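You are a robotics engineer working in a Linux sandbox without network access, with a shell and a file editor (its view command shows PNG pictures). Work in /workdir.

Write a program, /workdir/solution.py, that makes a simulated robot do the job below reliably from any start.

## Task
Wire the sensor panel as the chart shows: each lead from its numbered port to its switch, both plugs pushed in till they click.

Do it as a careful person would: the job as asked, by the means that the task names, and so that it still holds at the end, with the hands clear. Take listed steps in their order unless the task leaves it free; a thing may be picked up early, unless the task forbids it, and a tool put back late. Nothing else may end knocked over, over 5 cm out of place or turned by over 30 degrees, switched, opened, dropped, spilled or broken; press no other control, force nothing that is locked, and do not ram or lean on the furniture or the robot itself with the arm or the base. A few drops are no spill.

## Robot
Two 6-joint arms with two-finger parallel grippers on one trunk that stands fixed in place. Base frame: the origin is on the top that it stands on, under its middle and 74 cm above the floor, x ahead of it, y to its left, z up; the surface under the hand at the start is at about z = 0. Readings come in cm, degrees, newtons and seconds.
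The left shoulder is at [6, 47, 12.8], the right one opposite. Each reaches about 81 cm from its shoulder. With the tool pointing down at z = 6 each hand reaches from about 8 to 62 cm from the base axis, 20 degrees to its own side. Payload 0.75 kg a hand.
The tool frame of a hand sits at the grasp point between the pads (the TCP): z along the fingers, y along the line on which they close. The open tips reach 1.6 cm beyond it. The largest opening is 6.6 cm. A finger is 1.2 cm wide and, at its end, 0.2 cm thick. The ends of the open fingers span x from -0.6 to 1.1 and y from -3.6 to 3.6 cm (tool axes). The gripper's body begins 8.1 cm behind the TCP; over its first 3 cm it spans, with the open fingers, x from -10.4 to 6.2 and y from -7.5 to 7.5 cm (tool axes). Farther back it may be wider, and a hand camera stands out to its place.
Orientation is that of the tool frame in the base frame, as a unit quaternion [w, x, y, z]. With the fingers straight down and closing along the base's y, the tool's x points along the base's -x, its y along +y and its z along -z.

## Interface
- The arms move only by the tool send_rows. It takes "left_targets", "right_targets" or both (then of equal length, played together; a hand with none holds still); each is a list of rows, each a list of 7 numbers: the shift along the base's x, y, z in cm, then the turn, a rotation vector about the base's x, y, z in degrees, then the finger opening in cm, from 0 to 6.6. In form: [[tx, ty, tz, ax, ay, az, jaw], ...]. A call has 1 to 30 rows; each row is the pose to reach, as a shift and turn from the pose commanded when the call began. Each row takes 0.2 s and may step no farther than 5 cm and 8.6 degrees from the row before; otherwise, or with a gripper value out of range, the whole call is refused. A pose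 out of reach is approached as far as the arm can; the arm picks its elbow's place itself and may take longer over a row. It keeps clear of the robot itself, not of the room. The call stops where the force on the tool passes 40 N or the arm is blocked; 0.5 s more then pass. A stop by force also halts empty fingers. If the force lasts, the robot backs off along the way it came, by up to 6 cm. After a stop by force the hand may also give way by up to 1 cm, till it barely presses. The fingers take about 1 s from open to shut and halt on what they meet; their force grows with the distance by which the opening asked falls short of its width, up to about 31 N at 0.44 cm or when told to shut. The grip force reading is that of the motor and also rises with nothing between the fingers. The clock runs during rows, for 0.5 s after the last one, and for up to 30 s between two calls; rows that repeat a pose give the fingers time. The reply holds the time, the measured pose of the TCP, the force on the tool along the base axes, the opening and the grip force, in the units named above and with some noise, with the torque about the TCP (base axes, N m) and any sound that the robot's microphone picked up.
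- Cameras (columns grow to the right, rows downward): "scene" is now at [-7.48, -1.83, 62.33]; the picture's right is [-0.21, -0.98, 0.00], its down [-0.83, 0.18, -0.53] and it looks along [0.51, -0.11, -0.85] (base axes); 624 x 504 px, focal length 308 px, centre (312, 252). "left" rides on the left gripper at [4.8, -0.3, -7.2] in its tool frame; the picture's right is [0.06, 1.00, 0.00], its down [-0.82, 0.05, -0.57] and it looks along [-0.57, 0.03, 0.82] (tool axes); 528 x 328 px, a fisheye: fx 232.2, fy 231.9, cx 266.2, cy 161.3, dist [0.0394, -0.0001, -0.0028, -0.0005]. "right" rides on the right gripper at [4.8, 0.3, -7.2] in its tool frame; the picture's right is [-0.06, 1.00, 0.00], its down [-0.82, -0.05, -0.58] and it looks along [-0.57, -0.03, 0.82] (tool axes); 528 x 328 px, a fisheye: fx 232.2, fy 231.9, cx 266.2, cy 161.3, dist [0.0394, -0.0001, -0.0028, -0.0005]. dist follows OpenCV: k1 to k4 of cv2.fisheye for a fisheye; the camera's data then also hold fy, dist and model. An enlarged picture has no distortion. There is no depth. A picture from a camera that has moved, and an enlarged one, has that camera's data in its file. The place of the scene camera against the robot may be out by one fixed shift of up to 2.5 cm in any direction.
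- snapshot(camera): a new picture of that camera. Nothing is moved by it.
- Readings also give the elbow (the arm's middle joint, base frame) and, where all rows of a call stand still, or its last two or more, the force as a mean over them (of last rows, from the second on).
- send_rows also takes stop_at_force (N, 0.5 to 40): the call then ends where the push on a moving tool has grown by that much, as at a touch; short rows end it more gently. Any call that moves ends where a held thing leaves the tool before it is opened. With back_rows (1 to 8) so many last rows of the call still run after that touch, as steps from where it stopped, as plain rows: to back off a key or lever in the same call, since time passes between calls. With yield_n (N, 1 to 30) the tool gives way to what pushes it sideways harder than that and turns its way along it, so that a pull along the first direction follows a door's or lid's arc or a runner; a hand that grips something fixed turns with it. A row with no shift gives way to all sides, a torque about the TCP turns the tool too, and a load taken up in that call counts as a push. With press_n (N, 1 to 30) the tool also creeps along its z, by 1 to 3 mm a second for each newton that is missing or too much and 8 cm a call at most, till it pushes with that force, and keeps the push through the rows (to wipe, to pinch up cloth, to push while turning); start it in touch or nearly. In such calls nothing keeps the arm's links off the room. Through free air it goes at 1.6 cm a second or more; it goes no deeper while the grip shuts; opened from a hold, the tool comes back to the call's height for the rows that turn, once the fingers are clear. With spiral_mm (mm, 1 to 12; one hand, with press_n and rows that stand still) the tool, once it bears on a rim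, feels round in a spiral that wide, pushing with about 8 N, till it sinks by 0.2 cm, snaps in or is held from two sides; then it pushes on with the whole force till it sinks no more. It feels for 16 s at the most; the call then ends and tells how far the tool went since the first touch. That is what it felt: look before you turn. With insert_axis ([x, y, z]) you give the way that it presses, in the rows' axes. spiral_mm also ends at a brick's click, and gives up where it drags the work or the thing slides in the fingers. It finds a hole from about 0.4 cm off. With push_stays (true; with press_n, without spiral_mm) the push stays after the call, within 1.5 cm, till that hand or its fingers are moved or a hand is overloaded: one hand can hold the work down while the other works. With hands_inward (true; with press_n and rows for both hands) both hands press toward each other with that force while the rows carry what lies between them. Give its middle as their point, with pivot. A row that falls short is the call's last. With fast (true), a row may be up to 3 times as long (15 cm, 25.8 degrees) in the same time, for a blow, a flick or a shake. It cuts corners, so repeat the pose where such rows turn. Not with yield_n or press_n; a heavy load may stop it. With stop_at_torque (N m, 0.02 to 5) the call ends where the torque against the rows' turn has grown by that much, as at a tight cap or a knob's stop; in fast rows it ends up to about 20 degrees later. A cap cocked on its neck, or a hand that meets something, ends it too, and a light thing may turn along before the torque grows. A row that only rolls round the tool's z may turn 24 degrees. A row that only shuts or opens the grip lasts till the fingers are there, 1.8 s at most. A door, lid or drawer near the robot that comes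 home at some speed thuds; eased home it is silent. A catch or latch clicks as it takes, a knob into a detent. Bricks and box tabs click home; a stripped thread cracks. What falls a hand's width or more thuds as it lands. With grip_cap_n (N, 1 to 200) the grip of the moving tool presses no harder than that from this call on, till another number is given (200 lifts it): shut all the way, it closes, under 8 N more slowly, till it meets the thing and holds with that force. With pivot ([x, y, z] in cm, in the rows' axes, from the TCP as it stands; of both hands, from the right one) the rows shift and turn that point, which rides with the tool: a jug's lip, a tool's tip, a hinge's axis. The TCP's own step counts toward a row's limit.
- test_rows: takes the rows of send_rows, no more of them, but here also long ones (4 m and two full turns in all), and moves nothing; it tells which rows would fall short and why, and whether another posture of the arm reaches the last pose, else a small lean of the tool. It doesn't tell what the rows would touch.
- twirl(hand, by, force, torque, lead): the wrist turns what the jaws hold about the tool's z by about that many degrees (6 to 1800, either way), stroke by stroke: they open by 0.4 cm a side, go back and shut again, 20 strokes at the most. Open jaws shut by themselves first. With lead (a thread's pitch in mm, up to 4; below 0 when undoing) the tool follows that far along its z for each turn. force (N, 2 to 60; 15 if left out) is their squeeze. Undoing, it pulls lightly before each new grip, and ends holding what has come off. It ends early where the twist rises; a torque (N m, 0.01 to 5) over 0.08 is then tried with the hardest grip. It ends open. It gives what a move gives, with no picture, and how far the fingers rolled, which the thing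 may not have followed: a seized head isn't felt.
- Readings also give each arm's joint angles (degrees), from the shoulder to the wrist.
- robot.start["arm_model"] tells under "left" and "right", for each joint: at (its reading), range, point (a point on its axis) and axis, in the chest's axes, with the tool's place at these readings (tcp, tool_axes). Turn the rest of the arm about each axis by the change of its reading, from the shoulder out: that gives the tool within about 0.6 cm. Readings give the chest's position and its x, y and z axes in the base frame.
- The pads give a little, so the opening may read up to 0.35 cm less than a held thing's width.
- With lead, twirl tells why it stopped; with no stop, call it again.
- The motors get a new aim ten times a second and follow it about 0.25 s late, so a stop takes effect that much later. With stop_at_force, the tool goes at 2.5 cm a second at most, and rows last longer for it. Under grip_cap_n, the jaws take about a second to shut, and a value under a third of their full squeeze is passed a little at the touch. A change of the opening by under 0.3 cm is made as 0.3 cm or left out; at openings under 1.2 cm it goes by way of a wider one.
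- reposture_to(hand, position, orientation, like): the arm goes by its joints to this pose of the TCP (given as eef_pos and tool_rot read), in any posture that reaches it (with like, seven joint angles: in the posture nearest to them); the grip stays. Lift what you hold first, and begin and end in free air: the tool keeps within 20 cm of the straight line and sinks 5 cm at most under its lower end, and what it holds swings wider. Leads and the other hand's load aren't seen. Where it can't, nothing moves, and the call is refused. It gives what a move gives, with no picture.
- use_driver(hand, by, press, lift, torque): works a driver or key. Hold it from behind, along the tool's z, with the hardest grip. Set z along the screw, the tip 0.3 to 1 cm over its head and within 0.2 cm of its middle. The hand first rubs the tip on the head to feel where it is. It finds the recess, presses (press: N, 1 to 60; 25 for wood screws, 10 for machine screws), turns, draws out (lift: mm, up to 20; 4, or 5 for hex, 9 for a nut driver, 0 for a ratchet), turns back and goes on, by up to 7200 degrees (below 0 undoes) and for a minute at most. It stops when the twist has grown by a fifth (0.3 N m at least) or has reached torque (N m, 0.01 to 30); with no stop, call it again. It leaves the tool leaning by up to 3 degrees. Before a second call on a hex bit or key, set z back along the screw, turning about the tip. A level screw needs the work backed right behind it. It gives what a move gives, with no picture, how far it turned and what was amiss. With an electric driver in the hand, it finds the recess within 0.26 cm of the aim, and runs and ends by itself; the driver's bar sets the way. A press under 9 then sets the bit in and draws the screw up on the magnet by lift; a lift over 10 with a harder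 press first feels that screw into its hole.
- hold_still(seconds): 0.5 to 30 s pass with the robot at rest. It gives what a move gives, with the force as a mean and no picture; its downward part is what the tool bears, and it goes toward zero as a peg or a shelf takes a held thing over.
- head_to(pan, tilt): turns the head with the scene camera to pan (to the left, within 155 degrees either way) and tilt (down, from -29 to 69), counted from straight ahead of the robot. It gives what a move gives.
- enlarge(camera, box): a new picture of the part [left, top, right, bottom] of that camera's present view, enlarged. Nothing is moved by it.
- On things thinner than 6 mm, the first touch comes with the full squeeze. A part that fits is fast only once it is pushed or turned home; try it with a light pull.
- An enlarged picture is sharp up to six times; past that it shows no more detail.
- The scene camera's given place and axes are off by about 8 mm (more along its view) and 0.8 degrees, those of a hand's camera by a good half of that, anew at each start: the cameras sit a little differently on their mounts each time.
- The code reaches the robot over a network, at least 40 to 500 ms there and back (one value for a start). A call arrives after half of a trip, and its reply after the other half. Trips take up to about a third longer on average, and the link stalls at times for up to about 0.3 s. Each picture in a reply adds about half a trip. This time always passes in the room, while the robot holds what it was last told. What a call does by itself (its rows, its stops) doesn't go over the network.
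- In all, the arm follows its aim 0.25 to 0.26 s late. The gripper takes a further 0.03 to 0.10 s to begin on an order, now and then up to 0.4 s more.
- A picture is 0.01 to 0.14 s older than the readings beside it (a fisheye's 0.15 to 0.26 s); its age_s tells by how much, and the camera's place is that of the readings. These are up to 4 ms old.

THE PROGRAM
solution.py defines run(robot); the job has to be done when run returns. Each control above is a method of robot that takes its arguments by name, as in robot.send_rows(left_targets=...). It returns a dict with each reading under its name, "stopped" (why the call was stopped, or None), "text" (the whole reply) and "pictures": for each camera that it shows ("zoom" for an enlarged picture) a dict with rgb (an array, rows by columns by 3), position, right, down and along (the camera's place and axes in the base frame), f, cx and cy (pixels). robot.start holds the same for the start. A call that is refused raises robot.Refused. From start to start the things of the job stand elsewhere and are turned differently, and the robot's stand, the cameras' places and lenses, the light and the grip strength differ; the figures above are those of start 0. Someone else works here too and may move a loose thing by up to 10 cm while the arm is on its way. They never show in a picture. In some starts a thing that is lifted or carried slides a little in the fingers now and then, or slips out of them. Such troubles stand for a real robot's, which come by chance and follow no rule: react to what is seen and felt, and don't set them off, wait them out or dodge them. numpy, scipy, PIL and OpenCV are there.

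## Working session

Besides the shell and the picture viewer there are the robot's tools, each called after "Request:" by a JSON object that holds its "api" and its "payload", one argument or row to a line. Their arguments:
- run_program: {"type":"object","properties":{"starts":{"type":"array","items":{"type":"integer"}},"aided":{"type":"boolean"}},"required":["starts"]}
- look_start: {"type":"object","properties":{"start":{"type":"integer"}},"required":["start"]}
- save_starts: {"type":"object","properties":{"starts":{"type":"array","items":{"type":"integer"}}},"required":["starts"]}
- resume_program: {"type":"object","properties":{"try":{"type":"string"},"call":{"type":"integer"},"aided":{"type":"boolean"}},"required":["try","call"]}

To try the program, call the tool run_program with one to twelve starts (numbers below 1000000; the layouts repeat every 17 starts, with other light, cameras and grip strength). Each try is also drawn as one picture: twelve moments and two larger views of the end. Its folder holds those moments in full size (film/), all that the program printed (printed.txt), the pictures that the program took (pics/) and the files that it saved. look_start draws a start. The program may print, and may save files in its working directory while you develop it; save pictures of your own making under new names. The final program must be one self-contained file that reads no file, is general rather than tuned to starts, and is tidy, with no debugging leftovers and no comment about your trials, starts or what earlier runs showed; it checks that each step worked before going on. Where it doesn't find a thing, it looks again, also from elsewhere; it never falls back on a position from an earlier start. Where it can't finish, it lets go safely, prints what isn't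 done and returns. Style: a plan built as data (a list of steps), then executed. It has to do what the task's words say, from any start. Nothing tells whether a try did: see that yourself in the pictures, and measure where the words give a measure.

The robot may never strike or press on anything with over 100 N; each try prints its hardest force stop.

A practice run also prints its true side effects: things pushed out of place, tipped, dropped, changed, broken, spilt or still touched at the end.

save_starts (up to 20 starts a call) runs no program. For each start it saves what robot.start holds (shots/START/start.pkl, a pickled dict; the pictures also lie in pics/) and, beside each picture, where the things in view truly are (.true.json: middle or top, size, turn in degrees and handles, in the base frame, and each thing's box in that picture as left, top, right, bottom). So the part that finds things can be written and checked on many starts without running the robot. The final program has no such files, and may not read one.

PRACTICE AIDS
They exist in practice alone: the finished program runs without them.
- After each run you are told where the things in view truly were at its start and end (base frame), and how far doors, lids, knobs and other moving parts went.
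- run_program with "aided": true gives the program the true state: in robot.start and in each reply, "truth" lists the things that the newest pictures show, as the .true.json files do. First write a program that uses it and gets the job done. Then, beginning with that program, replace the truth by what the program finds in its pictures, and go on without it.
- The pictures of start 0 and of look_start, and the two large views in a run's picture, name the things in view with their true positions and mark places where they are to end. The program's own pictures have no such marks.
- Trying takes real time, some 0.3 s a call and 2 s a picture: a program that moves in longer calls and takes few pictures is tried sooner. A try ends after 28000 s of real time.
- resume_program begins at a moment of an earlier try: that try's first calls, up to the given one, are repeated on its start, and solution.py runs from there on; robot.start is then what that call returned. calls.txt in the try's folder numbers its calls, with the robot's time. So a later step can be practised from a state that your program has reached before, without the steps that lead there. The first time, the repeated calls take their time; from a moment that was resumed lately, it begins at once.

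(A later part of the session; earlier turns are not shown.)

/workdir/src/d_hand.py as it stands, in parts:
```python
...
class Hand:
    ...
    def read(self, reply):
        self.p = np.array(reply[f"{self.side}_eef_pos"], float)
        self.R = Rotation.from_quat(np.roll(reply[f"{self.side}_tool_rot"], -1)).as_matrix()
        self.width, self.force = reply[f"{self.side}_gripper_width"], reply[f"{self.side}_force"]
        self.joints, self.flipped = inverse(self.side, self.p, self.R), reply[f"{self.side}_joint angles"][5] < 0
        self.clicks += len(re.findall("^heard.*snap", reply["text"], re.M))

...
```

View /workdir/runs/049_start1016/film.png

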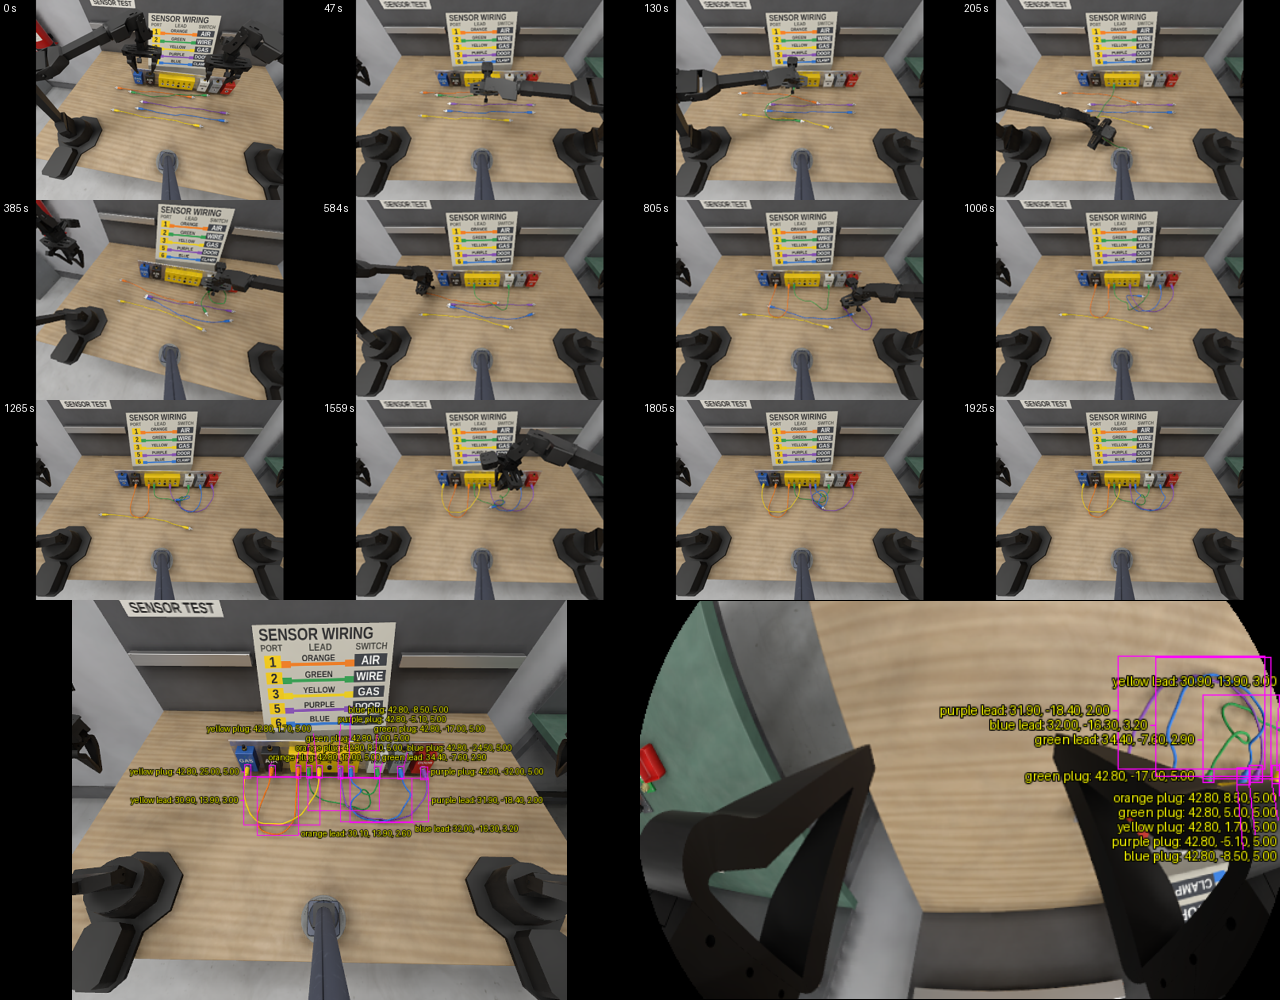

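View /workdir/v/a.png

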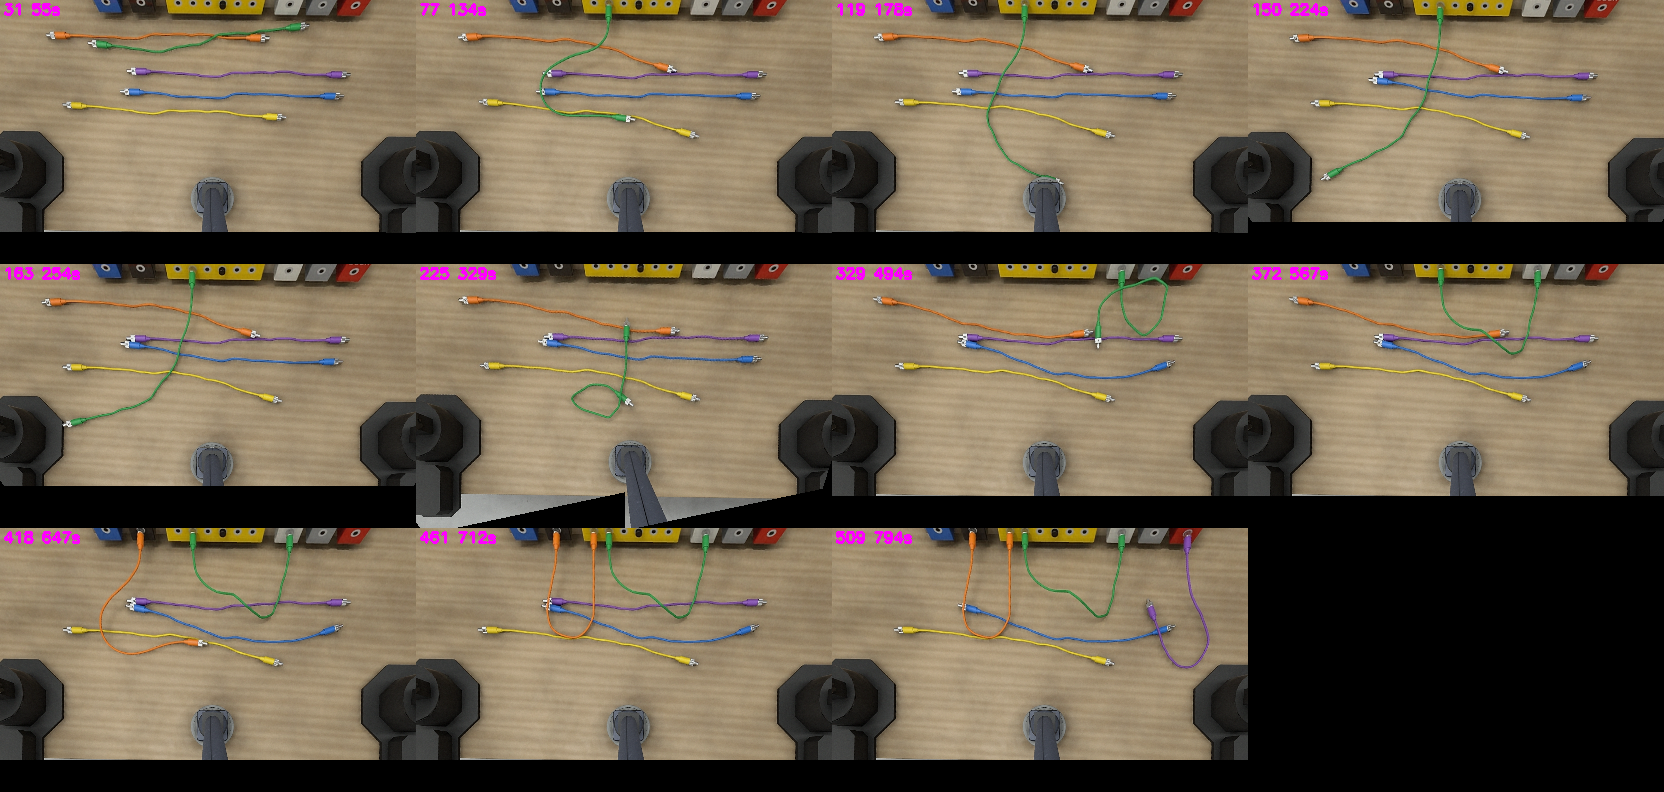

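```bash
cd /workdir && cat > /tmp/st.py <<'E'
import glob,re,numpy as np
for f in sorted(glob.glob('/workdir/runs/04[23467]_*/log.txt')):
    L=open(f).read().split('\n'); acts=[]; sv={}
    for i,l in enumerate(L):
        if '] survey {' in l: sv=eval(l[l.index('{'):]); acts=[]
        if re.search(r'\] +(pick|tug|lay|insert|shut|draw)',l): acts.append(re.sub(r'\s+',' ',l)[:52])
        if re.search(r"heard: .*pop|!! stopped.*(force|blocked)|!! the .* arm fell",l):
            c=acts[0].split()[2][0] if acts else ''
            print(f.split('/')[-2][:12],re.sub(r'stopped in |the force on the tool passed its limit|\(the read.*|; the comm.*','',l)[:50],'|',[p[:3] for p in sv.get(c,[])],' ; '.join(acts))
E
python3 /tmp/st.py | cut -c1-290
```

```text
042_start58 [59] !! row 1 (right hand):  at 43 N  | [(36, -37, -89), (37, 9, 89)] [46] tug purple [ 36.2 -32.2 0.7] -90 right 32 35 22
043_start63 [362] !! the right arm fell short | [(5, -4, 102)] [356] pick blue right 20 35 8 10.7 gap 38.3
043_start65 [162] !! row 1 (right hand):  at 40 N  | [(30, 25, 86), (25, -23, -95)] [149] tug purple [ 26.2 -15.8 0.7] 83 right -10 22 -
043_start65 [559]    ** ['heard: pop'] | [] [549] pick green right 0 28 0 0.9 gap 2.4 ; [558] shut 1.29 [ 0.01 -0.09 -0.12]
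044_start77 [356]    ** ['heard: pop', 'row 5 (left hand):  at | [(15, 35, 91), (21, -12, -75)] [338] pick orange left 0 28 0 1.2 gap 12.7 ; [347] shut 1.29 [-0.06 0.1 0.1 ] ; [347] draw out ; [350] lay [18.22 -2.84 1.64] -90
044_start77 [356] !! row 5 (left hand):  at 61 N  | [(15, 35, 91), (21, -12, -75)] [338] pick orange left 0 28 0 1.2 gap 12.7 ; [347] shut 1.29 [-0.06 0.1 0.1 ] ; [347] draw out ; [350] lay [18.22 -2.84 1.64] -90
044_start77 [357]    ** ['heard: pop', 'row 3 (left hand):  at | [(15, 35, 91), (21, -12, -75)] [338] pick orange left 0 28 0 1.2 gap 12.7 ; [347] shut 1.29 [-0.06 0.1 0.1 ] ; [347] draw out ; [350] lay [18.22 -2.84 1.64] -90
044_start77 [357] !! row 3 (left hand):  at 53 N  | [(15, 35, 91), (21, -12, -75)] [338] pick orange left 0 28 0 1.2 gap 12.7 ; [347] shut 1.29 [-0.06 0.1 0.1 ] ; [347] draw out ; [350] lay [18.22 -2.84 1.64] -90
044_start77 [740]    ** ['heard: pop'] | [] [730] pick blue right 0 22 8 6.2 gap 2.4 ; [739] shut 1.29 [-0.02 -0.11 -0.02] ; [739] draw out
044_start77 [979]    ** ['heard: pop'] | [] [969] pick purple left 0 22 -8 9.1 gap 2.4 ; [978] shut 1.29 [-0.03 0.17 0.17] ; [978] draw out
044_start84 [53] !! row 1 (left hand):  at 52 N  | [(39, -8, -88), (39, 39, 90)] [41] tug orange [39.6 33.4 0.7] -94 left 20 35 8 gap
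044_start84 [69] !! row 1 (left hand):  at 40 N  | [(38, -8, -92), (37, 38, 101)] [60] pick orange left -32 28 -15 6.8 gap 5.7
044_start84 [519] !! row 1 (left hand):  at 40 N  | [(25, 16, -21)] [504] pick yellow left 0 28 0 5.7 gap 18.1 ; [513] shut 1.29 [-0.13 0.01 -0.09] ; [515] lay [28.6 18.64 1.64] -105
044_start85 [438] !! the left arm fell short | [(7, -32, -76), (-11, 10, 125)] [435] pick yellow left -10 22 -8 1.5 gap 49.7
044_start85 [439] !! the left arm fell short | [(7, -32, -76), (-11, 10, 125)] [435] pick yellow left -10 22 -8 1.5 gap 49.7
044_start85 [440] !! the left arm fell short | [(7, -32, -76), (-11, 10, 125)] [435] pick yellow left -10 22 -8 1.5 gap 49.7
044_start85 [441] !! the left arm fell short | [(7, -32, -76), (-11, 10, 125)] [435] pick yellow left -10 22 -8 1.5 gap 49.7
044_start85 [442] !! the left arm fell short | [(7, -32, -76), (-11, 10, 125)] [435] pick yellow left -10 22 -8 1.5 gap 49.7
044_start85 [443] !! the left arm fell short | [(7, -32, -76), (-11, 10, 125)] [435] pick yellow left -10 22 -8 1.5 gap 49.7
044_start85 [444] !! the left arm fell short | [(7, -32, -76), (-11, 10, 125)] [435] pick yellow left -10 22 -8 1.5 gap 49.7
044_start85 [445] !! the left arm fell short | [(7, -32, -76), (-11, 10, 125)] [435] pick yellow left -10 22 -8 1.5 gap 49.7
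044_start85 [446] !! the left arm fell short | [(7, -32, -76), (-11, 10, 125)] [435] pick yellow left -10 22 -8 1.5 gap 49.7
044_start85 [447] !! the left arm fell short | [(7, -32, -76), (-11, 10, 125)] [435] pick yellow left -10 22 -8 1.5 gap 49.7
044_start85 [448] !! the left arm fell short | [(7, -32, -76), (-11, 10, 125)] [435] pick yellow left -10 22 -8 1.5 gap 49.7
044_start85 [449] !! the left arm fell short | [(7, -32, -76), (-11, 10, 125)] [435] pick yellow left -10 22 -8 1.5 gap 49.7
044_start85 [450] !! the left arm fell short | [(7, -32, -76), (-11, 10, 125)] [435] pick yellow left -10 22 -8 1.5 gap 49.7
044_start85 [451] !! the left arm fell short | [(7, -32, -76), (-11, 10, 125)] [435] pick yellow left -10 22 -8 1.5 gap 49.7
044_start85 [452] !! the left arm fell short | [(7, -32, -76), (-11, 10, 125)] [435] pick yellow left -10 22 -8 1.5 gap 49.7
044_start85 [453] !! the left arm fell short | [(7, -32, -76), (-11, 10, 125)] [435] pick yellow left -10 22 -8 1.5 gap 49.7
044_start85 [454] !! the left arm fell short | [(7, -32, -76), (-11, 10, 125)] [435] pick yellow left -10 22 -8 1.5 gap 49.7
044_start85 [455] !! the left arm fell short | [(7, -32, -76), (-11, 10, 125)] [435] pick yellow left -10 22 -8 1.5 gap 49.7
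044_start85 [456] !! the left arm fell short | [(7, -32, -76), (-11, 10, 125)] [435] pick yellow left -10 22 -8 1.5 gap 49.7
044_start85 [457] !! the left arm fell short | [(7, -32, -76), (-11, 10, 125)] [435] pick yellow left -10 22 -8 1.5 gap 49.7
044_start85 [458] !! the left arm fell short | [(7, -32, -76), (-11, 10, 125)] [435] pick yellow left -10 22 -8 1.5 gap 49.7
044_start85 [459] !! the left arm fell short | [(7, -32, -76), (-11, 10, 125)] [435] pick yellow left -10 22 -8 1.5 gap 49.7
044_start85 [460] !! the left arm fell short | [(7, -32, -76), (-11, 10, 125)] [435] pick yellow left -10 22 -8 1.5 gap 49.7
044_start85 [461] !! the left arm fell short | [(7, -32, -76), (-11, 10, 125)] [435] pick yellow left -10 22 -8 1.5 gap 49.7
044_start85 [462] !! the left arm fell short | [(7, -32, -76), (-11, 10, 125)] [435] pick yellow left -10 22 -8 1.5 gap 49.7
044_start85 [463] !! the left arm fell short | [(7, -32, -76), (-11, 10, 125)] [435] pick yellow left -10 22 -8 1.5 gap 49.7
044_start85 [464] !! the left arm fell short | [(7, -32, -76), (-11, 10, 125)] [435] pick yellow left -10 22 -8 1.5 gap 49.7
044_start85 [465] !! the left arm fell short | [(7, -32, -76), (-11, 10, 125)] [435] pick yellow left -10 22 -8 1.5 gap 49.7
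044_start85 [466] !! the left arm fell short | [(7, -32, -76), (-11, 10, 125)] [435] pick yellow left -10 22 -8 1.5 gap 49.7
044_start85 [467] !! the left arm fell short | [(7, -32, -76), (-11, 10, 125)] [435] pick yellow left -10 22 -8 1.5 gap 49.7
044_start85 [468] !! the left arm fell short | [(7, -32, -76), (-11, 10, 125)] [435] pick yellow left -10 22 -8 1.5 gap 49.7
044_start85 [469] !! the left arm fell short | [(7, -32, -76), (-11, 10, 125)] [435] pick yellow left -10 22 -8 1.5 gap 49.7
044_start85 [470] !! the left arm fell short | [(7, -32, -76), (-11, 10, 125)] [435] pick yellow left -10 22 -8 1.5 gap 49.7
044_start85 [471] !! the left arm fell short | [(7, -32, -76), (-11, 10, 125)] [435] pick yellow left -10 22 -8 1.5 gap 49.7
044_start85 [472] !! the left arm fell short | [(7, -32, -76), (-11, 10, 125)] [435] pick yellow left -10 22 -8 1.5 gap 49.7
044_start85 [473] !! the left arm fell short | [(7, -32, -76), (-11, 10, 125)] [435] pick yellow left -10 22 -8 1.5 gap 49.7
044_start85 [474] !! the left arm fell short | [(7, -32, -76), (-11, 10, 125)] [435] pick yellow left -10 22 -8 1.5 gap 49.7
044_start85 [475] !! the left arm fell short | [(7, -32, -76), (-11, 10, 125)] [435] pick yellow left -10 22 -8 1.5 gap 49.7
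044_start85 [476] !! the left arm fell short | [(7, -32, -76), (-11, 10, 125)] [435] pick yellow left -10 22 -8 1.5 gap 49.7
044_start85 [477] !! the left arm fell short | [(7, -32, -76), (-11, 10, 125)] [435] pick yellow left -10 22 -8 1.5 gap 49.7
044_start85 [478] !! the left arm fell short | [(7, -32, -76), (-11, 10, 125)] [435] pick yellow left -10 22 -8 1.5 gap 49.7
044_start85 [479] !! the left arm fell short | [(7, -32, -76), (-11, 10, 125)] [435] pick yellow left -10 22 -8 1.5 gap 49.7
044_start85 [480] !! the left arm fell short | [(7, -32, -76), (-11, 10, 125)] [435] pick yellow left -10 22 -8 1.5 gap 49.7
044_start85 [481] !! the left arm fell short | [(7, -32, -76), (-11, 10, 125)] [435] pick yellow left -10 22 -8 1.5 gap 49.7
044_start85 [482] !! the left arm fell short | [(7, -32, -76), (-11, 10, 125)] [435] pick yellow left -10 22 -8 1.5 gap 49.7
044_start85 [483] !! the left arm fell short | [(7, -32, -76), (-11, 10, 125)] [435] pick yellow left -10 22 -8 1.5 gap 49.7
044_start85 [484] !! the left arm fell short | [(7, -32, -76), (-11, 10, 125)] [435] pick yellow left -10 22 -8 1.5 gap 49.7
044_start85 [485] !! the left arm fell short | [(7, -32, -76), (-11, 10, 125)] [435] pick yellow left -10 22 -8 1.5 gap 49.7
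044_start85 [486] !! the left arm fell short | [(7, -32, -76), (-11, 10, 125)] [435] pick yellow left -10 22 -8 1.5 gap 49.7
044_start85 [487] !! the left arm fell short | [(7, -32, -76), (-11, 10, 125)] [435] pick yellow left -10 22 -8 1.5 gap 49.7
044_start85 [488] !! the left arm fell short | [(7, -32, -76), (-11, 10, 125)] [435] pick yellow left -10 22 -8 1.5 gap 49.7
044_start85 [489] !! the left arm fell short | [(7, -32, -76), (-11, 10, 125)] [435] pick yellow left -10 22 -8 1.5 gap 49.7
044_start85 [490] !! the left arm fell short | [(7, -32, -76), (-11, 10, 125)] [435] pick yellow left -10 22 -8 1.5 gap 49.7
044_start85 [491] !! the left arm fell short | [(7, -32, -76), (-11, 10, 125)] [435] pick yellow left -10 22 -8 1.5 gap 49.7
044_start85 [492] !! the left arm fell short | [(7, -32, -76), (-11, 10, 125)] [435] pick yellow left -10 22 -8 1.5 gap 49.7
044_start85 [493] !! the left arm fell short | [(7, -32, -76), (-11, 10, 125)] [435] pick yellow left -10 22 -8 1.5 gap 49.7
044_start85 [494] !! the left arm fell short | [(7, -32, -76), (-11, 10, 125)] [435] pick yellow left -10 22 -8 1.5 gap 49.7
044_start85 [495] !! the left arm fell short | [(7, -32, -76), (-11, 10, 125)] [435] pick yellow left -10 22 -8 1.5 gap 49.7
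044_start85 [496] !! the left arm fell short | [(7, -32, -76), (-11, 10, 125)] [435] pick yellow left -10 22 -8 1.5 gap 49.7
044_start85 [497] !! the left arm fell short | [(7, -32, -76), (-11, 10, 125)] [435] pick yellow left -10 22 -8 1.5 gap 49.7
044_start85 [498] !! the left arm fell short | [(7, -32, -76), (-11, 10, 125)] [435] pick yellow left -10 22 -8 1.5 gap 49.7
044_start85 [499] !! the left arm fell short | [(7, -32, -76), (-11, 10, 125)] [435] pick yellow left -10 22 -8 1.5 gap 49.7
044_start85 [500] !! the left arm fell short | [(7, -32, -76), (-11, 10, 125)] [435] pick yellow left -10 22 -8 1.5 gap 49.7
044_start85 [501] !! the left arm fell short | [(7, -32, -76), (-11, 10, 125)] [435] pick yellow left -10 22 -8 1.5 gap 49.7
044_start85 [502] !! the left arm fell short | [(7, -32, -76), (-11, 10, 125)] [435] pick yellow left -10 22 -8 1.5 gap 49.7
044_start85 [503] !! the left arm fell short | [(7, -32, -76), (-11, 10, 125)] [435] pick yellow left -10 22 -8 1.5 gap 49.7
044_start85 [504] !! the left arm fell short | [(7, -32, -76), (-11, 10, 125)] [435] pick yellow left -10 22 -8 1.5 gap 49.7
044_start85 [505] !! the left arm fell short | [(7, -32, -76), (-11, 10, 125)] [435] pick yellow left -10 22 -8 1.5 gap 49.7
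044_start85 [506] !! the left arm fell short | [(7, -32, -76), (-11, 10, 125)] [435] pick yellow left -10 22 -8 1.5 gap 49.7
044_start85 [507] !! the left arm fell short | [(7, -32, -76), (-11, 10, 125)] [435] pick yellow left -10 22 -8 1.5 gap 49.7
044_start85 [508] !! the left arm fell short | [(7, -32, -76), (-11, 10, 125)] [435] pick yellow left -10 22 -8 1.5 gap 49.7
044_start85 [509] !! the left arm fell short | [(7, -32, -76), (-11, 10, 125)] [435] pick yellow left -10 22 -8 1.5 gap 49.7
044_start85 [510] !! the left arm fell short | [(7, -32, -76), (-11, 10, 125)] [435] pick yellow left -10 22 -8 1.5 gap 49.7
044_start85 [511] !! the left arm fell short | [(7, -32, -76), (-11, 10, 125)] [435] pick yellow left -10 22 -8 1.5 gap 49.7
044_start85 [512] !! the left arm fell short | [(7, -32, -76), (-11, 10, 125)] [435] pick yellow left -10 22 -8 1.5 gap 49.7
044_start85 [513] !! the left arm fell short | [(7, -32, -76), (-11, 10, 125)] [435] pick yellow left -10 22 -8 1.5 gap 49.7
044_start85 [514] !! the left arm fell short | [(7, -32, -76), (-11, 10, 125)] [435] pick yellow left -10 22 -8 1.5 gap 49.7
044_start85 [515] !! the left arm fell short | [(7, -32, -76), (-11, 10, 125)] [435] pick yellow left -10 22 -8 1.5 gap 49.7
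044_start85 [516] !! the left arm fell short | [(7, -32, -76), (-11, 10, 125)] [435] pick yellow left -10 22 -8 1.5 gap 49.7
044_start85 [517] !! the left arm fell short | [(7, -32, -76), (-11, 10, 125)] [435] pick yellow left -10 22 -8 1.5 gap 49.7
044_start85 [518] !! the left arm fell short | [(7, -32, -76), (-11, 10, 125)] [435] pick yellow left -10 22 -8 1.5 gap 49.7
044_start85 [519] !! the left arm fell short | [(7, -32, -76), (-11, 10, 125)] [435] pick yellow left -10 22 -8 1.5 gap 49.7
044_start85 [520] !! the left arm fell short | [(7, -32, -76), (-11, 10, 125)] [435] pick yellow left -10 22 -8 1.5 gap 49.7
044_start85 [521] !! the left arm fell short | [(7, -32, -76), (-11, 10, 125)] [435] pick yellow left -10 22 -8 1.5 gap 49.7
044_start85 [522] !! the left arm fell short | [(7, -32, -76), (-11, 10, 125)] [435] pick yellow left -10 22 -8 1.5 gap 49.7
044_start85 [523] !! the left arm fell short | [(7, -32, -76), (-11, 10, 125)] [435] pick yellow left -10 22 -8 1.5 gap 49.7
044_start85 [524] !! the left arm fell short | [(7, -32, -76), (-11, 10, 125)] [435] pick yellow left -10 22 -8 1.5 gap 49.7
044_start85 [525] !! the left arm fell short | [(7, -32, -76), (-11, 10, 125)] [435] pick yellow left -10 22 -8 1.5 gap 49.7
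044_start85 [526] !! the left arm fell short | [(7, -32, -76), (-11, 10, 125)] [435] pick yellow left -10 22 -8 1.5 gap 49.7
044_start85 [527] !! the left arm fell short | [(7, -32, -76), (-11, 10, 125)] [435] pick yellow left -10 22 -8 1.5 gap 49.7
044_start85 [528] !! the left arm fell short | [(7, -32, -76), (-11, 10, 125)] [435] pick yellow left -10 22 -8 1.5 gap 49.7
044_start85 [529] !! the left arm fell short | [(7, -32, -76), (-11, 10, 125)] [435] pick yellow left -10 22 -8 1.5 gap 49.7
044_start85 [530] !! the left arm fell short | [(7, -32, -76), (-11, 10, 125)] [435] pick yellow left -10 22 -8 1.5 gap 49.7
044_start85 [531] !! the left arm fell short | [(7, -32, -76), (-11, 10, 125)] [435] pick yellow left -10 22 -8 1.5 gap 49.7
044_start85 [532] !! the left arm fell short | [(7, -32, -76), (-11, 10, 125)] [435] pick yellow left -10 22 -8 1.5 gap 49.7
044_start85 [533] !! the left arm fell short | [(7, -32, -76), (-11, 10, 125)] [435] pick yellow left -10 22 -8 1.5 gap 49.7
044_start85 [534] !! the left arm fell short | [(7, -32, -76), (-11, 10, 125)] [435] pick yellow left -10 22 -8 1.5 gap 49.7
044_start85 [535] !! the left arm fell short | [(7, -32, -76), (-11, 10, 125)] [435] pick yellow left -10 22 -8 1.5 gap 49.7
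044_start85 [536] !! the left arm fell short | [(7, -32, -76), (-11, 10, 125)] [435] pick yellow left -10 22 -8 1.5 gap 49.7
044_start85 [537] !! the left arm fell short | [(7, -32, -76), (-11, 10, 125)] [435] pick yellow left -10 22 -8 1.5 gap 49.7
044_start85 [538] !! the left arm fell short | [(7, -32, -76), (-11, 10, 125)] [435] pick yellow left -10 22 -8 1.5 gap 49.7
044_start85 [539] !! the left arm fell short | [(7, -32, -76), (-11, 10, 125)] [435] pick yellow left -10 22 -8 1.5 gap 49.7
044_start85 [540] !! the left arm fell short | [(7, -32, -76), (-11, 10, 125)] [435] pick yellow left -10 22 -8 1.5 gap 49.7
044_start85 [541] !! the left arm fell short | [(7, -32, -76), (-11, 10, 125)] [435] pick yellow left -10 22 -8 1.5 gap 49.7
< truncated lines 118-268 >
...76), (-11, 10, 125)] [435] pick yellow left -10 22 -8 1.5 gap 49.7
044_start85 [693] !! the left arm fell short | [(7, -32, -76), (-11, 10, 125)] [435] pick yellow left -10 22 -8 1.5 gap 49.7
044_start85 [694] !! the left arm fell short | [(7, -32, -76), (-11, 10, 125)] [435] pick yellow left -10 22 -8 1.5 gap 49.7
044_start85 [695] !! the left arm fell short | [(7, -32, -76), (-11, 10, 125)] [435] pick yellow left -10 22 -8 1.5 gap 49.7
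044_start85 [696] !! the left arm fell short | [(7, -32, -76), (-11, 10, 125)] [435] pick yellow left -10 22 -8 1.5 gap 49.7
044_start85 [697] !! the left arm fell short | [(7, -32, -76), (-11, 10, 125)] [435] pick yellow left -10 22 -8 1.5 gap 49.7
044_start85 [698] !! the left arm fell short | [(7, -32, -76), (-11, 10, 125)] [435] pick yellow left -10 22 -8 1.5 gap 49.7
044_start85 [699] !! the left arm fell short | [(7, -32, -76), (-11, 10, 125)] [435] pick yellow left -10 22 -8 1.5 gap 49.7
044_start85 [700] !! the left arm fell short | [(7, -32, -76), (-11, 10, 125)] [435] pick yellow left -10 22 -8 1.5 gap 49.7
044_start85 [701] !! the left arm fell short | [(7, -32, -76), (-11, 10, 125)] [435] pick yellow left -10 22 -8 1.5 gap 49.7
044_start85 [702] !! the left arm fell short | [(7, -32, -76), (-11, 10, 125)] [435] pick yellow left -10 22 -8 1.5 gap 49.7
044_start85 [703] !! the left arm fell short | [(7, -32, -76), (-11, 10, 125)] [435] pick yellow left -10 22 -8 1.5 gap 49.7
044_start85 [704] !! the left arm fell short | [(7, -32, -76), (-11, 10, 125)] [435] pick yellow left -10 22 -8 1.5 gap 49.7
044_start85 [705] !! the left arm fell short | [(7, -32, -76), (-11, 10, 125)] [435] pick yellow left -10 22 -8 1.5 gap 49.7
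044_start85 [706] !! the left arm fell short | [(7, -32, -76), (-11, 10, 125)] [435] pick yellow left -10 22 -8 1.5 gap 49.7
044_start85 [707] !! the left arm fell short | [(7, -32, -76), (-11, 10, 125)] [435] pick yellow left -10 22 -8 1.5 gap 49.7
044_start85 [708] !! the left arm fell short | [(7, -32, -76), (-11, 10, 125)] [435] pick yellow left -10 22 -8 1.5 gap 49.7
044_start85 [709] !! the left arm fell short | [(7, -32, -76), (-11, 10, 125)] [435] pick yellow left -10 22 -8 1.5 gap 49.7
044_start85 [710] !! the left arm fell short | [(7, -32, -76), (-11, 10, 125)] [435] pick yellow left -10 22 -8 1.5 gap 49.7
044_start85 [711] !! the left arm fell short | [(7, -32, -76), (-11, 10, 125)] [435] pick yellow left -10 22 -8 1.5 gap 49.7
044_start85 [712] !! the left arm fell short | [(7, -32, -76), (-11, 10, 125)] [435] pick yellow left -10 22 -8 1.5 gap 49.7
044_start85 [713] !! the left arm fell short | [(7, -32, -76), (-11, 10, 125)] [435] pick yellow left -10 22 -8 1.5 gap 49.7
044_start85 [714] !! the left arm fell short | [(7, -32, -76), (-11, 10, 125)] [435] pick yellow left -10 22 -8 1.5 gap 49.7
044_start85 [715] !! the left arm fell short | [(7, -32, -76), (-11, 10, 125)] [435] pick yellow left -10 22 -8 1.5 gap 49.7
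044_start85 [716] !! the left arm fell short | [(7, -32, -76), (-11, 10, 125)] [435] pick yellow left -10 22 -8 1.5 gap 49.7
044_start85 [717] !! the left arm fell short | [(7, -32, -76), (-11, 10, 125)] [435] pick yellow left -10 22 -8 1.5 gap 49.7
044_start85 [718] !! the left arm fell short | [(7, -32, -76), (-11, 10, 125)] [435] pick yellow left -10 22 -8 1.5 gap 49.7
044_start85 [719] !! the left arm fell short | [(7, -32, -76), (-11, 10, 125)] [435] pick yellow left -10 22 -8 1.5 gap 49.7
044_start85 [720] !! the left arm fell short | [(7, -32, -76), (-11, 10, 125)] [435] pick yellow left -10 22 -8 1.5 gap 49.7
044_start85 [721] !! the left arm fell short | [(7, -32, -76), (-11, 10, 125)] [435] pick yellow left -10 22 -8 1.5 gap 49.7
044_start85 [722] !! the left arm fell short | [(7, -32, -76), (-11, 10, 125)] [435] pick yellow left -10 22 -8 1.5 gap 49.7
044_start85 [723] !! the left arm fell short | [(7, -32, -76), (-11, 10, 125)] [435] pick yellow left -10 22 -8 1.5 gap 49.7
044_start85 [724] !! the left arm fell short | [(7, -32, -76), (-11, 10, 125)] [435] pick yellow left -10 22 -8 1.5 gap 49.7
044_start85 [725] !! the left arm fell short | [(7, -32, -76), (-11, 10, 125)] [435] pick yellow left -10 22 -8 1.5 gap 49.7
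044_start85 [726] !! the left arm fell short | [(7, -32, -76), (-11, 10, 125)] [435] pick yellow left -10 22 -8 1.5 gap 49.7
044_start85 [727] !! the left arm fell short | [(7, -32, -76), (-11, 10, 125)] [435] pick yellow left -10 22 -8 1.5 gap 49.7
044_start85 [728] !! the left arm fell short | [(7, -32, -76), (-11, 10, 125)] [435] pick yellow left -10 22 -8 1.5 gap 49.7
044_start85 [729] !! the left arm fell short | [(7, -32, -76), (-11, 10, 125)] [435] pick yellow left -10 22 -8 1.5 gap 49.7
044_start85 [730] !! the left arm fell short | [(7, -32, -76), (-11, 10, 125)] [435] pick yellow left -10 22 -8 1.5 gap 49.7
044_start85 [731] !! the left arm fell short | [(7, -32, -76), (-11, 10, 125)] [435] pick yellow left -10 22 -8 1.5 gap 49.7
044_start85 [732] !! the left arm fell short | [(7, -32, -76), (-11, 10, 125)] [435] pick yellow left -10 22 -8 1.5 gap 49.7
044_start85 [733] !! the left arm fell short | [(7, -32, -76), (-11, 10, 125)] [435] pick yellow left -10 22 -8 1.5 gap 49.7
044_start85 [734] !! the left arm fell short | [(7, -32, -76), (-11, 10, 125)] [435] pick yellow left -10 22 -8 1.5 gap 49.7
044_start85 [735] !! the left arm fell short | [(7, -32, -76), (-11, 10, 125)] [435] pick yellow left -10 22 -8 1.5 gap 49.7
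044_start85 [736] !! the left arm fell short | [(7, -32, -76), (-11, 10, 125)] [435] pick yellow left -10 22 -8 1.5 gap 49.7
044_start85 [737] !! the left arm fell short | [(7, -32, -76), (-11, 10, 125)] [435] pick yellow left -10 22 -8 1.5 gap 49.7
044_start85 [738] !! the left arm fell short | [(7, -32, -76), (-11, 10, 125)] [435] pick yellow left -10 22 -8 1.5 gap 49.7
044_start85 [739] !! the left arm fell short | [(7, -32, -76), (-11, 10, 125)] [435] pick yellow left -10 22 -8 1.5 gap 49.7
044_start85 [740] !! the left arm fell short | [(7, -32, -76), (-11, 10, 125)] [435] pick yellow left -10 22 -8 1.5 gap 49.7
044_start85 [741] !! the left arm fell short | [(7, -32, -76), (-11, 10, 125)] [435] pick yellow left -10 22 -8 1.5 gap 49.7
044_start85 [742] !! the left arm fell short | [(7, -32, -76), (-11, 10, 125)] [435] pick yellow left -10 22 -8 1.5 gap 49.7
044_start85 [743] !! the left arm fell short | [(7, -32, -76), (-11, 10, 125)] [435] pick yellow left -10 22 -8 1.5 gap 49.7
044_start85 [744] !! the left arm fell short | [(7, -32, -76), (-11, 10, 125)] [435] pick yellow left -10 22 -8 1.5 gap 49.7
044_start85 [745] !! the left arm fell short | [(7, -32, -76), (-11, 10, 125)] [435] pick yellow left -10 22 -8 1.5 gap 49.7
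044_start85 [746] !! the left arm fell short | [(7, -32, -76), (-11, 10, 125)] [435] pick yellow left -10 22 -8 1.5 gap 49.7
044_start85 [747] !! the left arm fell short | [(7, -32, -76), (-11, 10, 125)] [435] pick yellow left -10 22 -8 1.5 gap 49.7
044_start85 [748] !! the left arm fell short | [(7, -32, -76), (-11, 10, 125)] [435] pick yellow left -10 22 -8 1.5 gap 49.7
044_start85 [749] !! the left arm fell short | [(7, -32, -76), (-11, 10, 125)] [435] pick yellow left -10 22 -8 1.5 gap 49.7
044_start85 [750] !! the left arm fell short | [(7, -32, -76), (-11, 10, 125)] [435] pick yellow left -10 22 -8 1.5 gap 49.7
044_start85 [751] !! the left arm fell short | [(7, -32, -76), (-11, 10, 125)] [435] pick yellow left -10 22 -8 1.5 gap 49.7
044_start85 [752] !! the left arm fell short | [(7, -32, -76), (-11, 10, 125)] [435] pick yellow left -10 22 -8 1.5 gap 49.7
044_start85 [753] !! the left arm fell short | [(7, -32, -76), (-11, 10, 125)] [435] pick yellow left -10 22 -8 1.5 gap 49.7
044_start85 [754] !! the left arm fell short | [(7, -32, -76), (-11, 10, 125)] [435] pick yellow left -10 22 -8 1.5 gap 49.7
044_start85 [755] !! the left arm fell short | [(7, -32, -76), (-11, 10, 125)] [435] pick yellow left -10 22 -8 1.5 gap 49.7
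044_start85 [756] !! the left arm fell short | [(7, -32, -76), (-11, 10, 125)] [435] pick yellow left -10 22 -8 1.5 gap 49.7
044_start85 [757] !! the left arm fell short | [(7, -32, -76), (-11, 10, 125)] [435] pick yellow left -10 22 -8 1.5 gap 49.7
044_start85 [758] !! the left arm fell short | [(7, -32, -76), (-11, 10, 125)] [435] pick yellow left -10 22 -8 1.5 gap 49.7
044_start85 [759] !! the left arm fell short | [(7, -32, -76), (-11, 10, 125)] [435] pick yellow left -10 22 -8 1.5 gap 49.7
044_start85 [760] !! the left arm fell short | [(7, -32, -76), (-11, 10, 125)] [435] pick yellow left -10 22 -8 1.5 gap 49.7
044_start85 [761] !! the left arm fell short | [(7, -32, -76), (-11, 10, 125)] [435] pick yellow left -10 22 -8 1.5 gap 49.7
044_start85 [762] !! the left arm fell short | [(7, -32, -76), (-11, 10, 125)] [435] pick yellow left -10 22 -8 1.5 gap 49.7
044_start85 [763] !! the left arm fell short | [(7, -32, -76), (-11, 10, 125)] [435] pick yellow left -10 22 -8 1.5 gap 49.7
044_start85 [764] !! the left arm fell short | [(7, -32, -76), (-11, 10, 125)] [435] pick yellow left -10 22 -8 1.5 gap 49.7
044_start85 [765] !! the left arm fell short | [(7, -32, -76), (-11, 10, 125)] [435] pick yellow left -10 22 -8 1.5 gap 49.7
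044_start85 [766] !! the left arm fell short | [(7, -32, -76), (-11, 10, 125)] [435] pick yellow left -10 22 -8 1.5 gap 49.7
044_start85 [767] !! the left arm fell short | [(7, -32, -76), (-11, 10, 125)] [435] pick yellow left -10 22 -8 1.5 gap 49.7
044_start85 [768] !! the left arm fell short | [(7, -32, -76), (-11, 10, 125)] [435] pick yellow left -10 22 -8 1.5 gap 49.7
044_start85 [769] !! the left arm fell short | [(7, -32, -76), (-11, 10, 125)] [435] pick yellow left -10 22 -8 1.5 gap 49.7
044_start85 [770] !! the left arm fell short | [(7, -32, -76), (-11, 10, 125)] [435] pick yellow left -10 22 -8 1.5 gap 49.7
044_start85 [771] !! the left arm fell short | [(7, -32, -76), (-11, 10, 125)] [435] pick yellow left -10 22 -8 1.5 gap 49.7
044_start85 [772] !! the left arm fell short | [(7, -32, -76), (-11, 10, 125)] [435] pick yellow left -10 22 -8 1.5 gap 49.7
044_start85 [773] !! the left arm fell short | [(7, -32, -76), (-11, 10, 125)] [435] pick yellow left -10 22 -8 1.5 gap 49.7
044_start85 [774] !! the left arm fell short | [(7, -32, -76), (-11, 10, 125)] [435] pick yellow left -10 22 -8 1.5 gap 49.7
044_start85 [775] !! the left arm fell short | [(7, -32, -76), (-11, 10, 125)] [435] pick yellow left -10 22 -8 1.5 gap 49.7
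044_start85 [776] !! the left arm fell short | [(7, -32, -76), (-11, 10, 125)] [435] pick yellow left -10 22 -8 1.5 gap 49.7
044_start85 [777] !! the left arm fell short | [(7, -32, -76), (-11, 10, 125)] [435] pick yellow left -10 22 -8 1.5 gap 49.7
044_start85 [778] !! the left arm fell short | [(7, -32, -76), (-11, 10, 125)] [435] pick yellow left -10 22 -8 1.5 gap 49.7
044_start85 [779] !! the left arm fell short | [(7, -32, -76), (-11, 10, 125)] [435] pick yellow left -10 22 -8 1.5 gap 49.7
044_start85 [780] !! the left arm fell short | [(7, -32, -76), (-11, 10, 125)] [435] pick yellow left -10 22 -8 1.5 gap 49.7
044_start85 [781] !! the left arm fell short | [(7, -32, -76), (-11, 10, 125)] [435] pick yellow left -10 22 -8 1.5 gap 49.7
044_start85 [782] !! the left arm fell short | [(7, -32, -76), (-11, 10, 125)] [435] pick yellow left -10 22 -8 1.5 gap 49.7
044_start85 [783] !! the left arm fell short | [(7, -32, -76), (-11, 10, 125)] [435] pick yellow left -10 22 -8 1.5 gap 49.7
044_start85 [784] !! the left arm fell short | [(7, -32, -76), (-11, 10, 125)] [435] pick yellow left -10 22 -8 1.5 gap 49.7
044_start85 [785] !! the left arm fell short | [(7, -32, -76), (-11, 10, 125)] [435] pick yellow left -10 22 -8 1.5 gap 49.7
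044_start85 [786] !! the left arm fell short | [(7, -32, -76), (-11, 10, 125)] [435] pick yellow left -10 22 -8 1.5 gap 49.7
044_start85 [787] !! the left arm fell short | [(7, -32, -76), (-11, 10, 125)] [435] pick yellow left -10 22 -8 1.5 gap 49.7
044_start85 [788] !! the left arm fell short | [(7, -32, -76), (-11, 10, 125)] [435] pick yellow left -10 22 -8 1.5 gap 49.7
044_start85 [789] !! the left arm fell short | [(7, -32, -76), (-11, 10, 125)] [435] pick yellow left -10 22 -8 1.5 gap 49.7
044_start85 [790] !! the left arm fell short | [(7, -32, -76), (-11, 10, 125)] [435] pick yellow left -10 22 -8 1.5 gap 49.7
044_start85 [791] !! the left arm fell short | [(7, -32, -76), (-11, 10, 125)] [435] pick yellow left -10 22 -8 1.5 gap 49.7
044_start85 [792] !! the left arm fell short | [(7, -32, -76), (-11, 10, 125)] [435] pick yellow left -10 22 -8 1.5 gap 49.7
044_start85 [793] !! the left arm fell short | [(7, -32, -76), (-11, 10, 125)] [435] pick yellow left -10 22 -8 1.5 gap 49.7
044_start85 [794] !! the left arm fell short | [(7, -32, -76), (-11, 10, 125)] [435] pick yellow left -10 22 -8 1.5 gap 49.7
044_start85 [795] !! the left arm fell short | [(7, -32, -76), (-11, 10, 125)] [435] pick yellow left -10 22 -8 1.5 gap 49.7
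044_start85 [796] !! the left arm fell short | [(7, -32, -76), (-11, 10, 125)] [435] pick yellow left -10 22 -8 1.5 gap 49.7
044_start85 [797] !! the left arm fell short | [(7, -32, -76), (-11, 10, 125)] [435] pick yellow left -10 22 -8 1.5 gap 49.7
044_start85 [798] !! the left arm fell short | [(7, -32, -76), (-11, 10, 125)] [435] pick yellow left -10 22 -8 1.5 gap 49.7
044_start85 [799] !! the left arm fell short | [(7, -32, -76), (-11, 10, 125)] [435] pick yellow left -10 22 -8 1.5 gap 49.7
044_start85 [800] !! the left arm fell short | [(7, -32, -76), (-11, 10, 125)] [435] pick yellow left -10 22 -8 1.5 gap 49.7
044_start85 [801] !! the left arm fell short | [(7, -32, -76), (-11, 10, 125)] [435] pick yellow left -10 22 -8 1.5 gap 49.7
046_start90 [710]    ** ['heard: pop'] | [] [700] pick green right 0 28 0 0.9 gap 2.4 ; [709] shut 1.31 [-0.18 0.04 -0.1 ]
046_start93 [684]    ** ['heard: pop'] | [(-2, -6, -138)] [671] pick yellow right 20 -24 0 40.7 gap 41.5 ; [681] shut 1.3 [-0.14 -0.27 -0.14] ; [683] lay [16.96 -4.16 1.6 ] -60
046_start93 [686] !! row 6 (right hand):  at 40 N  | [(-2, -6, -138)] [671] pick yellow right 20 -24 0 40.7 gap 41.5 ; [681] shut 1.3 [-0.14 -0.27 -0.14] ; [683] lay [16.96 -4.16 1.6 ] -60
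046_start93 [689] !! row 3 (right hand):  at 52 N  | [(-2, -6, -138)] [671] pick yellow right 20 -24 0 40.7 gap 41.5 ; [681] shut 1.3 [-0.14 -0.27 -0.14] ; [683] lay [16.96 -4.16 1.6 ] -60
046_start93 [694] !! row 3 (right hand):  at 46 N  | [(-2, -6, -138)] [671] pick yellow right 20 -24 0 40.7 gap 41.5 ; [681] shut 1.3 [-0.14 -0.27 -0.14] ; [683] lay [16.96 -4.16 1.6 ] -60
047_start96 [485] !! row 7 (left hand):  at 40 N  | [(-5, -7, -168), (20, 26, 97)] [470] pick yellow left 0 28 8 0.8 gap 23.7 ; [479] shut 1.3 [-0.08 0.01 -0.02] ; [481] insert yellow 0 left 0
047_start97 [602]    ** ['heard: pop'] | [] [592] pick purple right -10 28 -8 4.7 gap 2.4 ; [601] shut 1.37 [-0.17 0.09 0.03] ; [601] draw out
```

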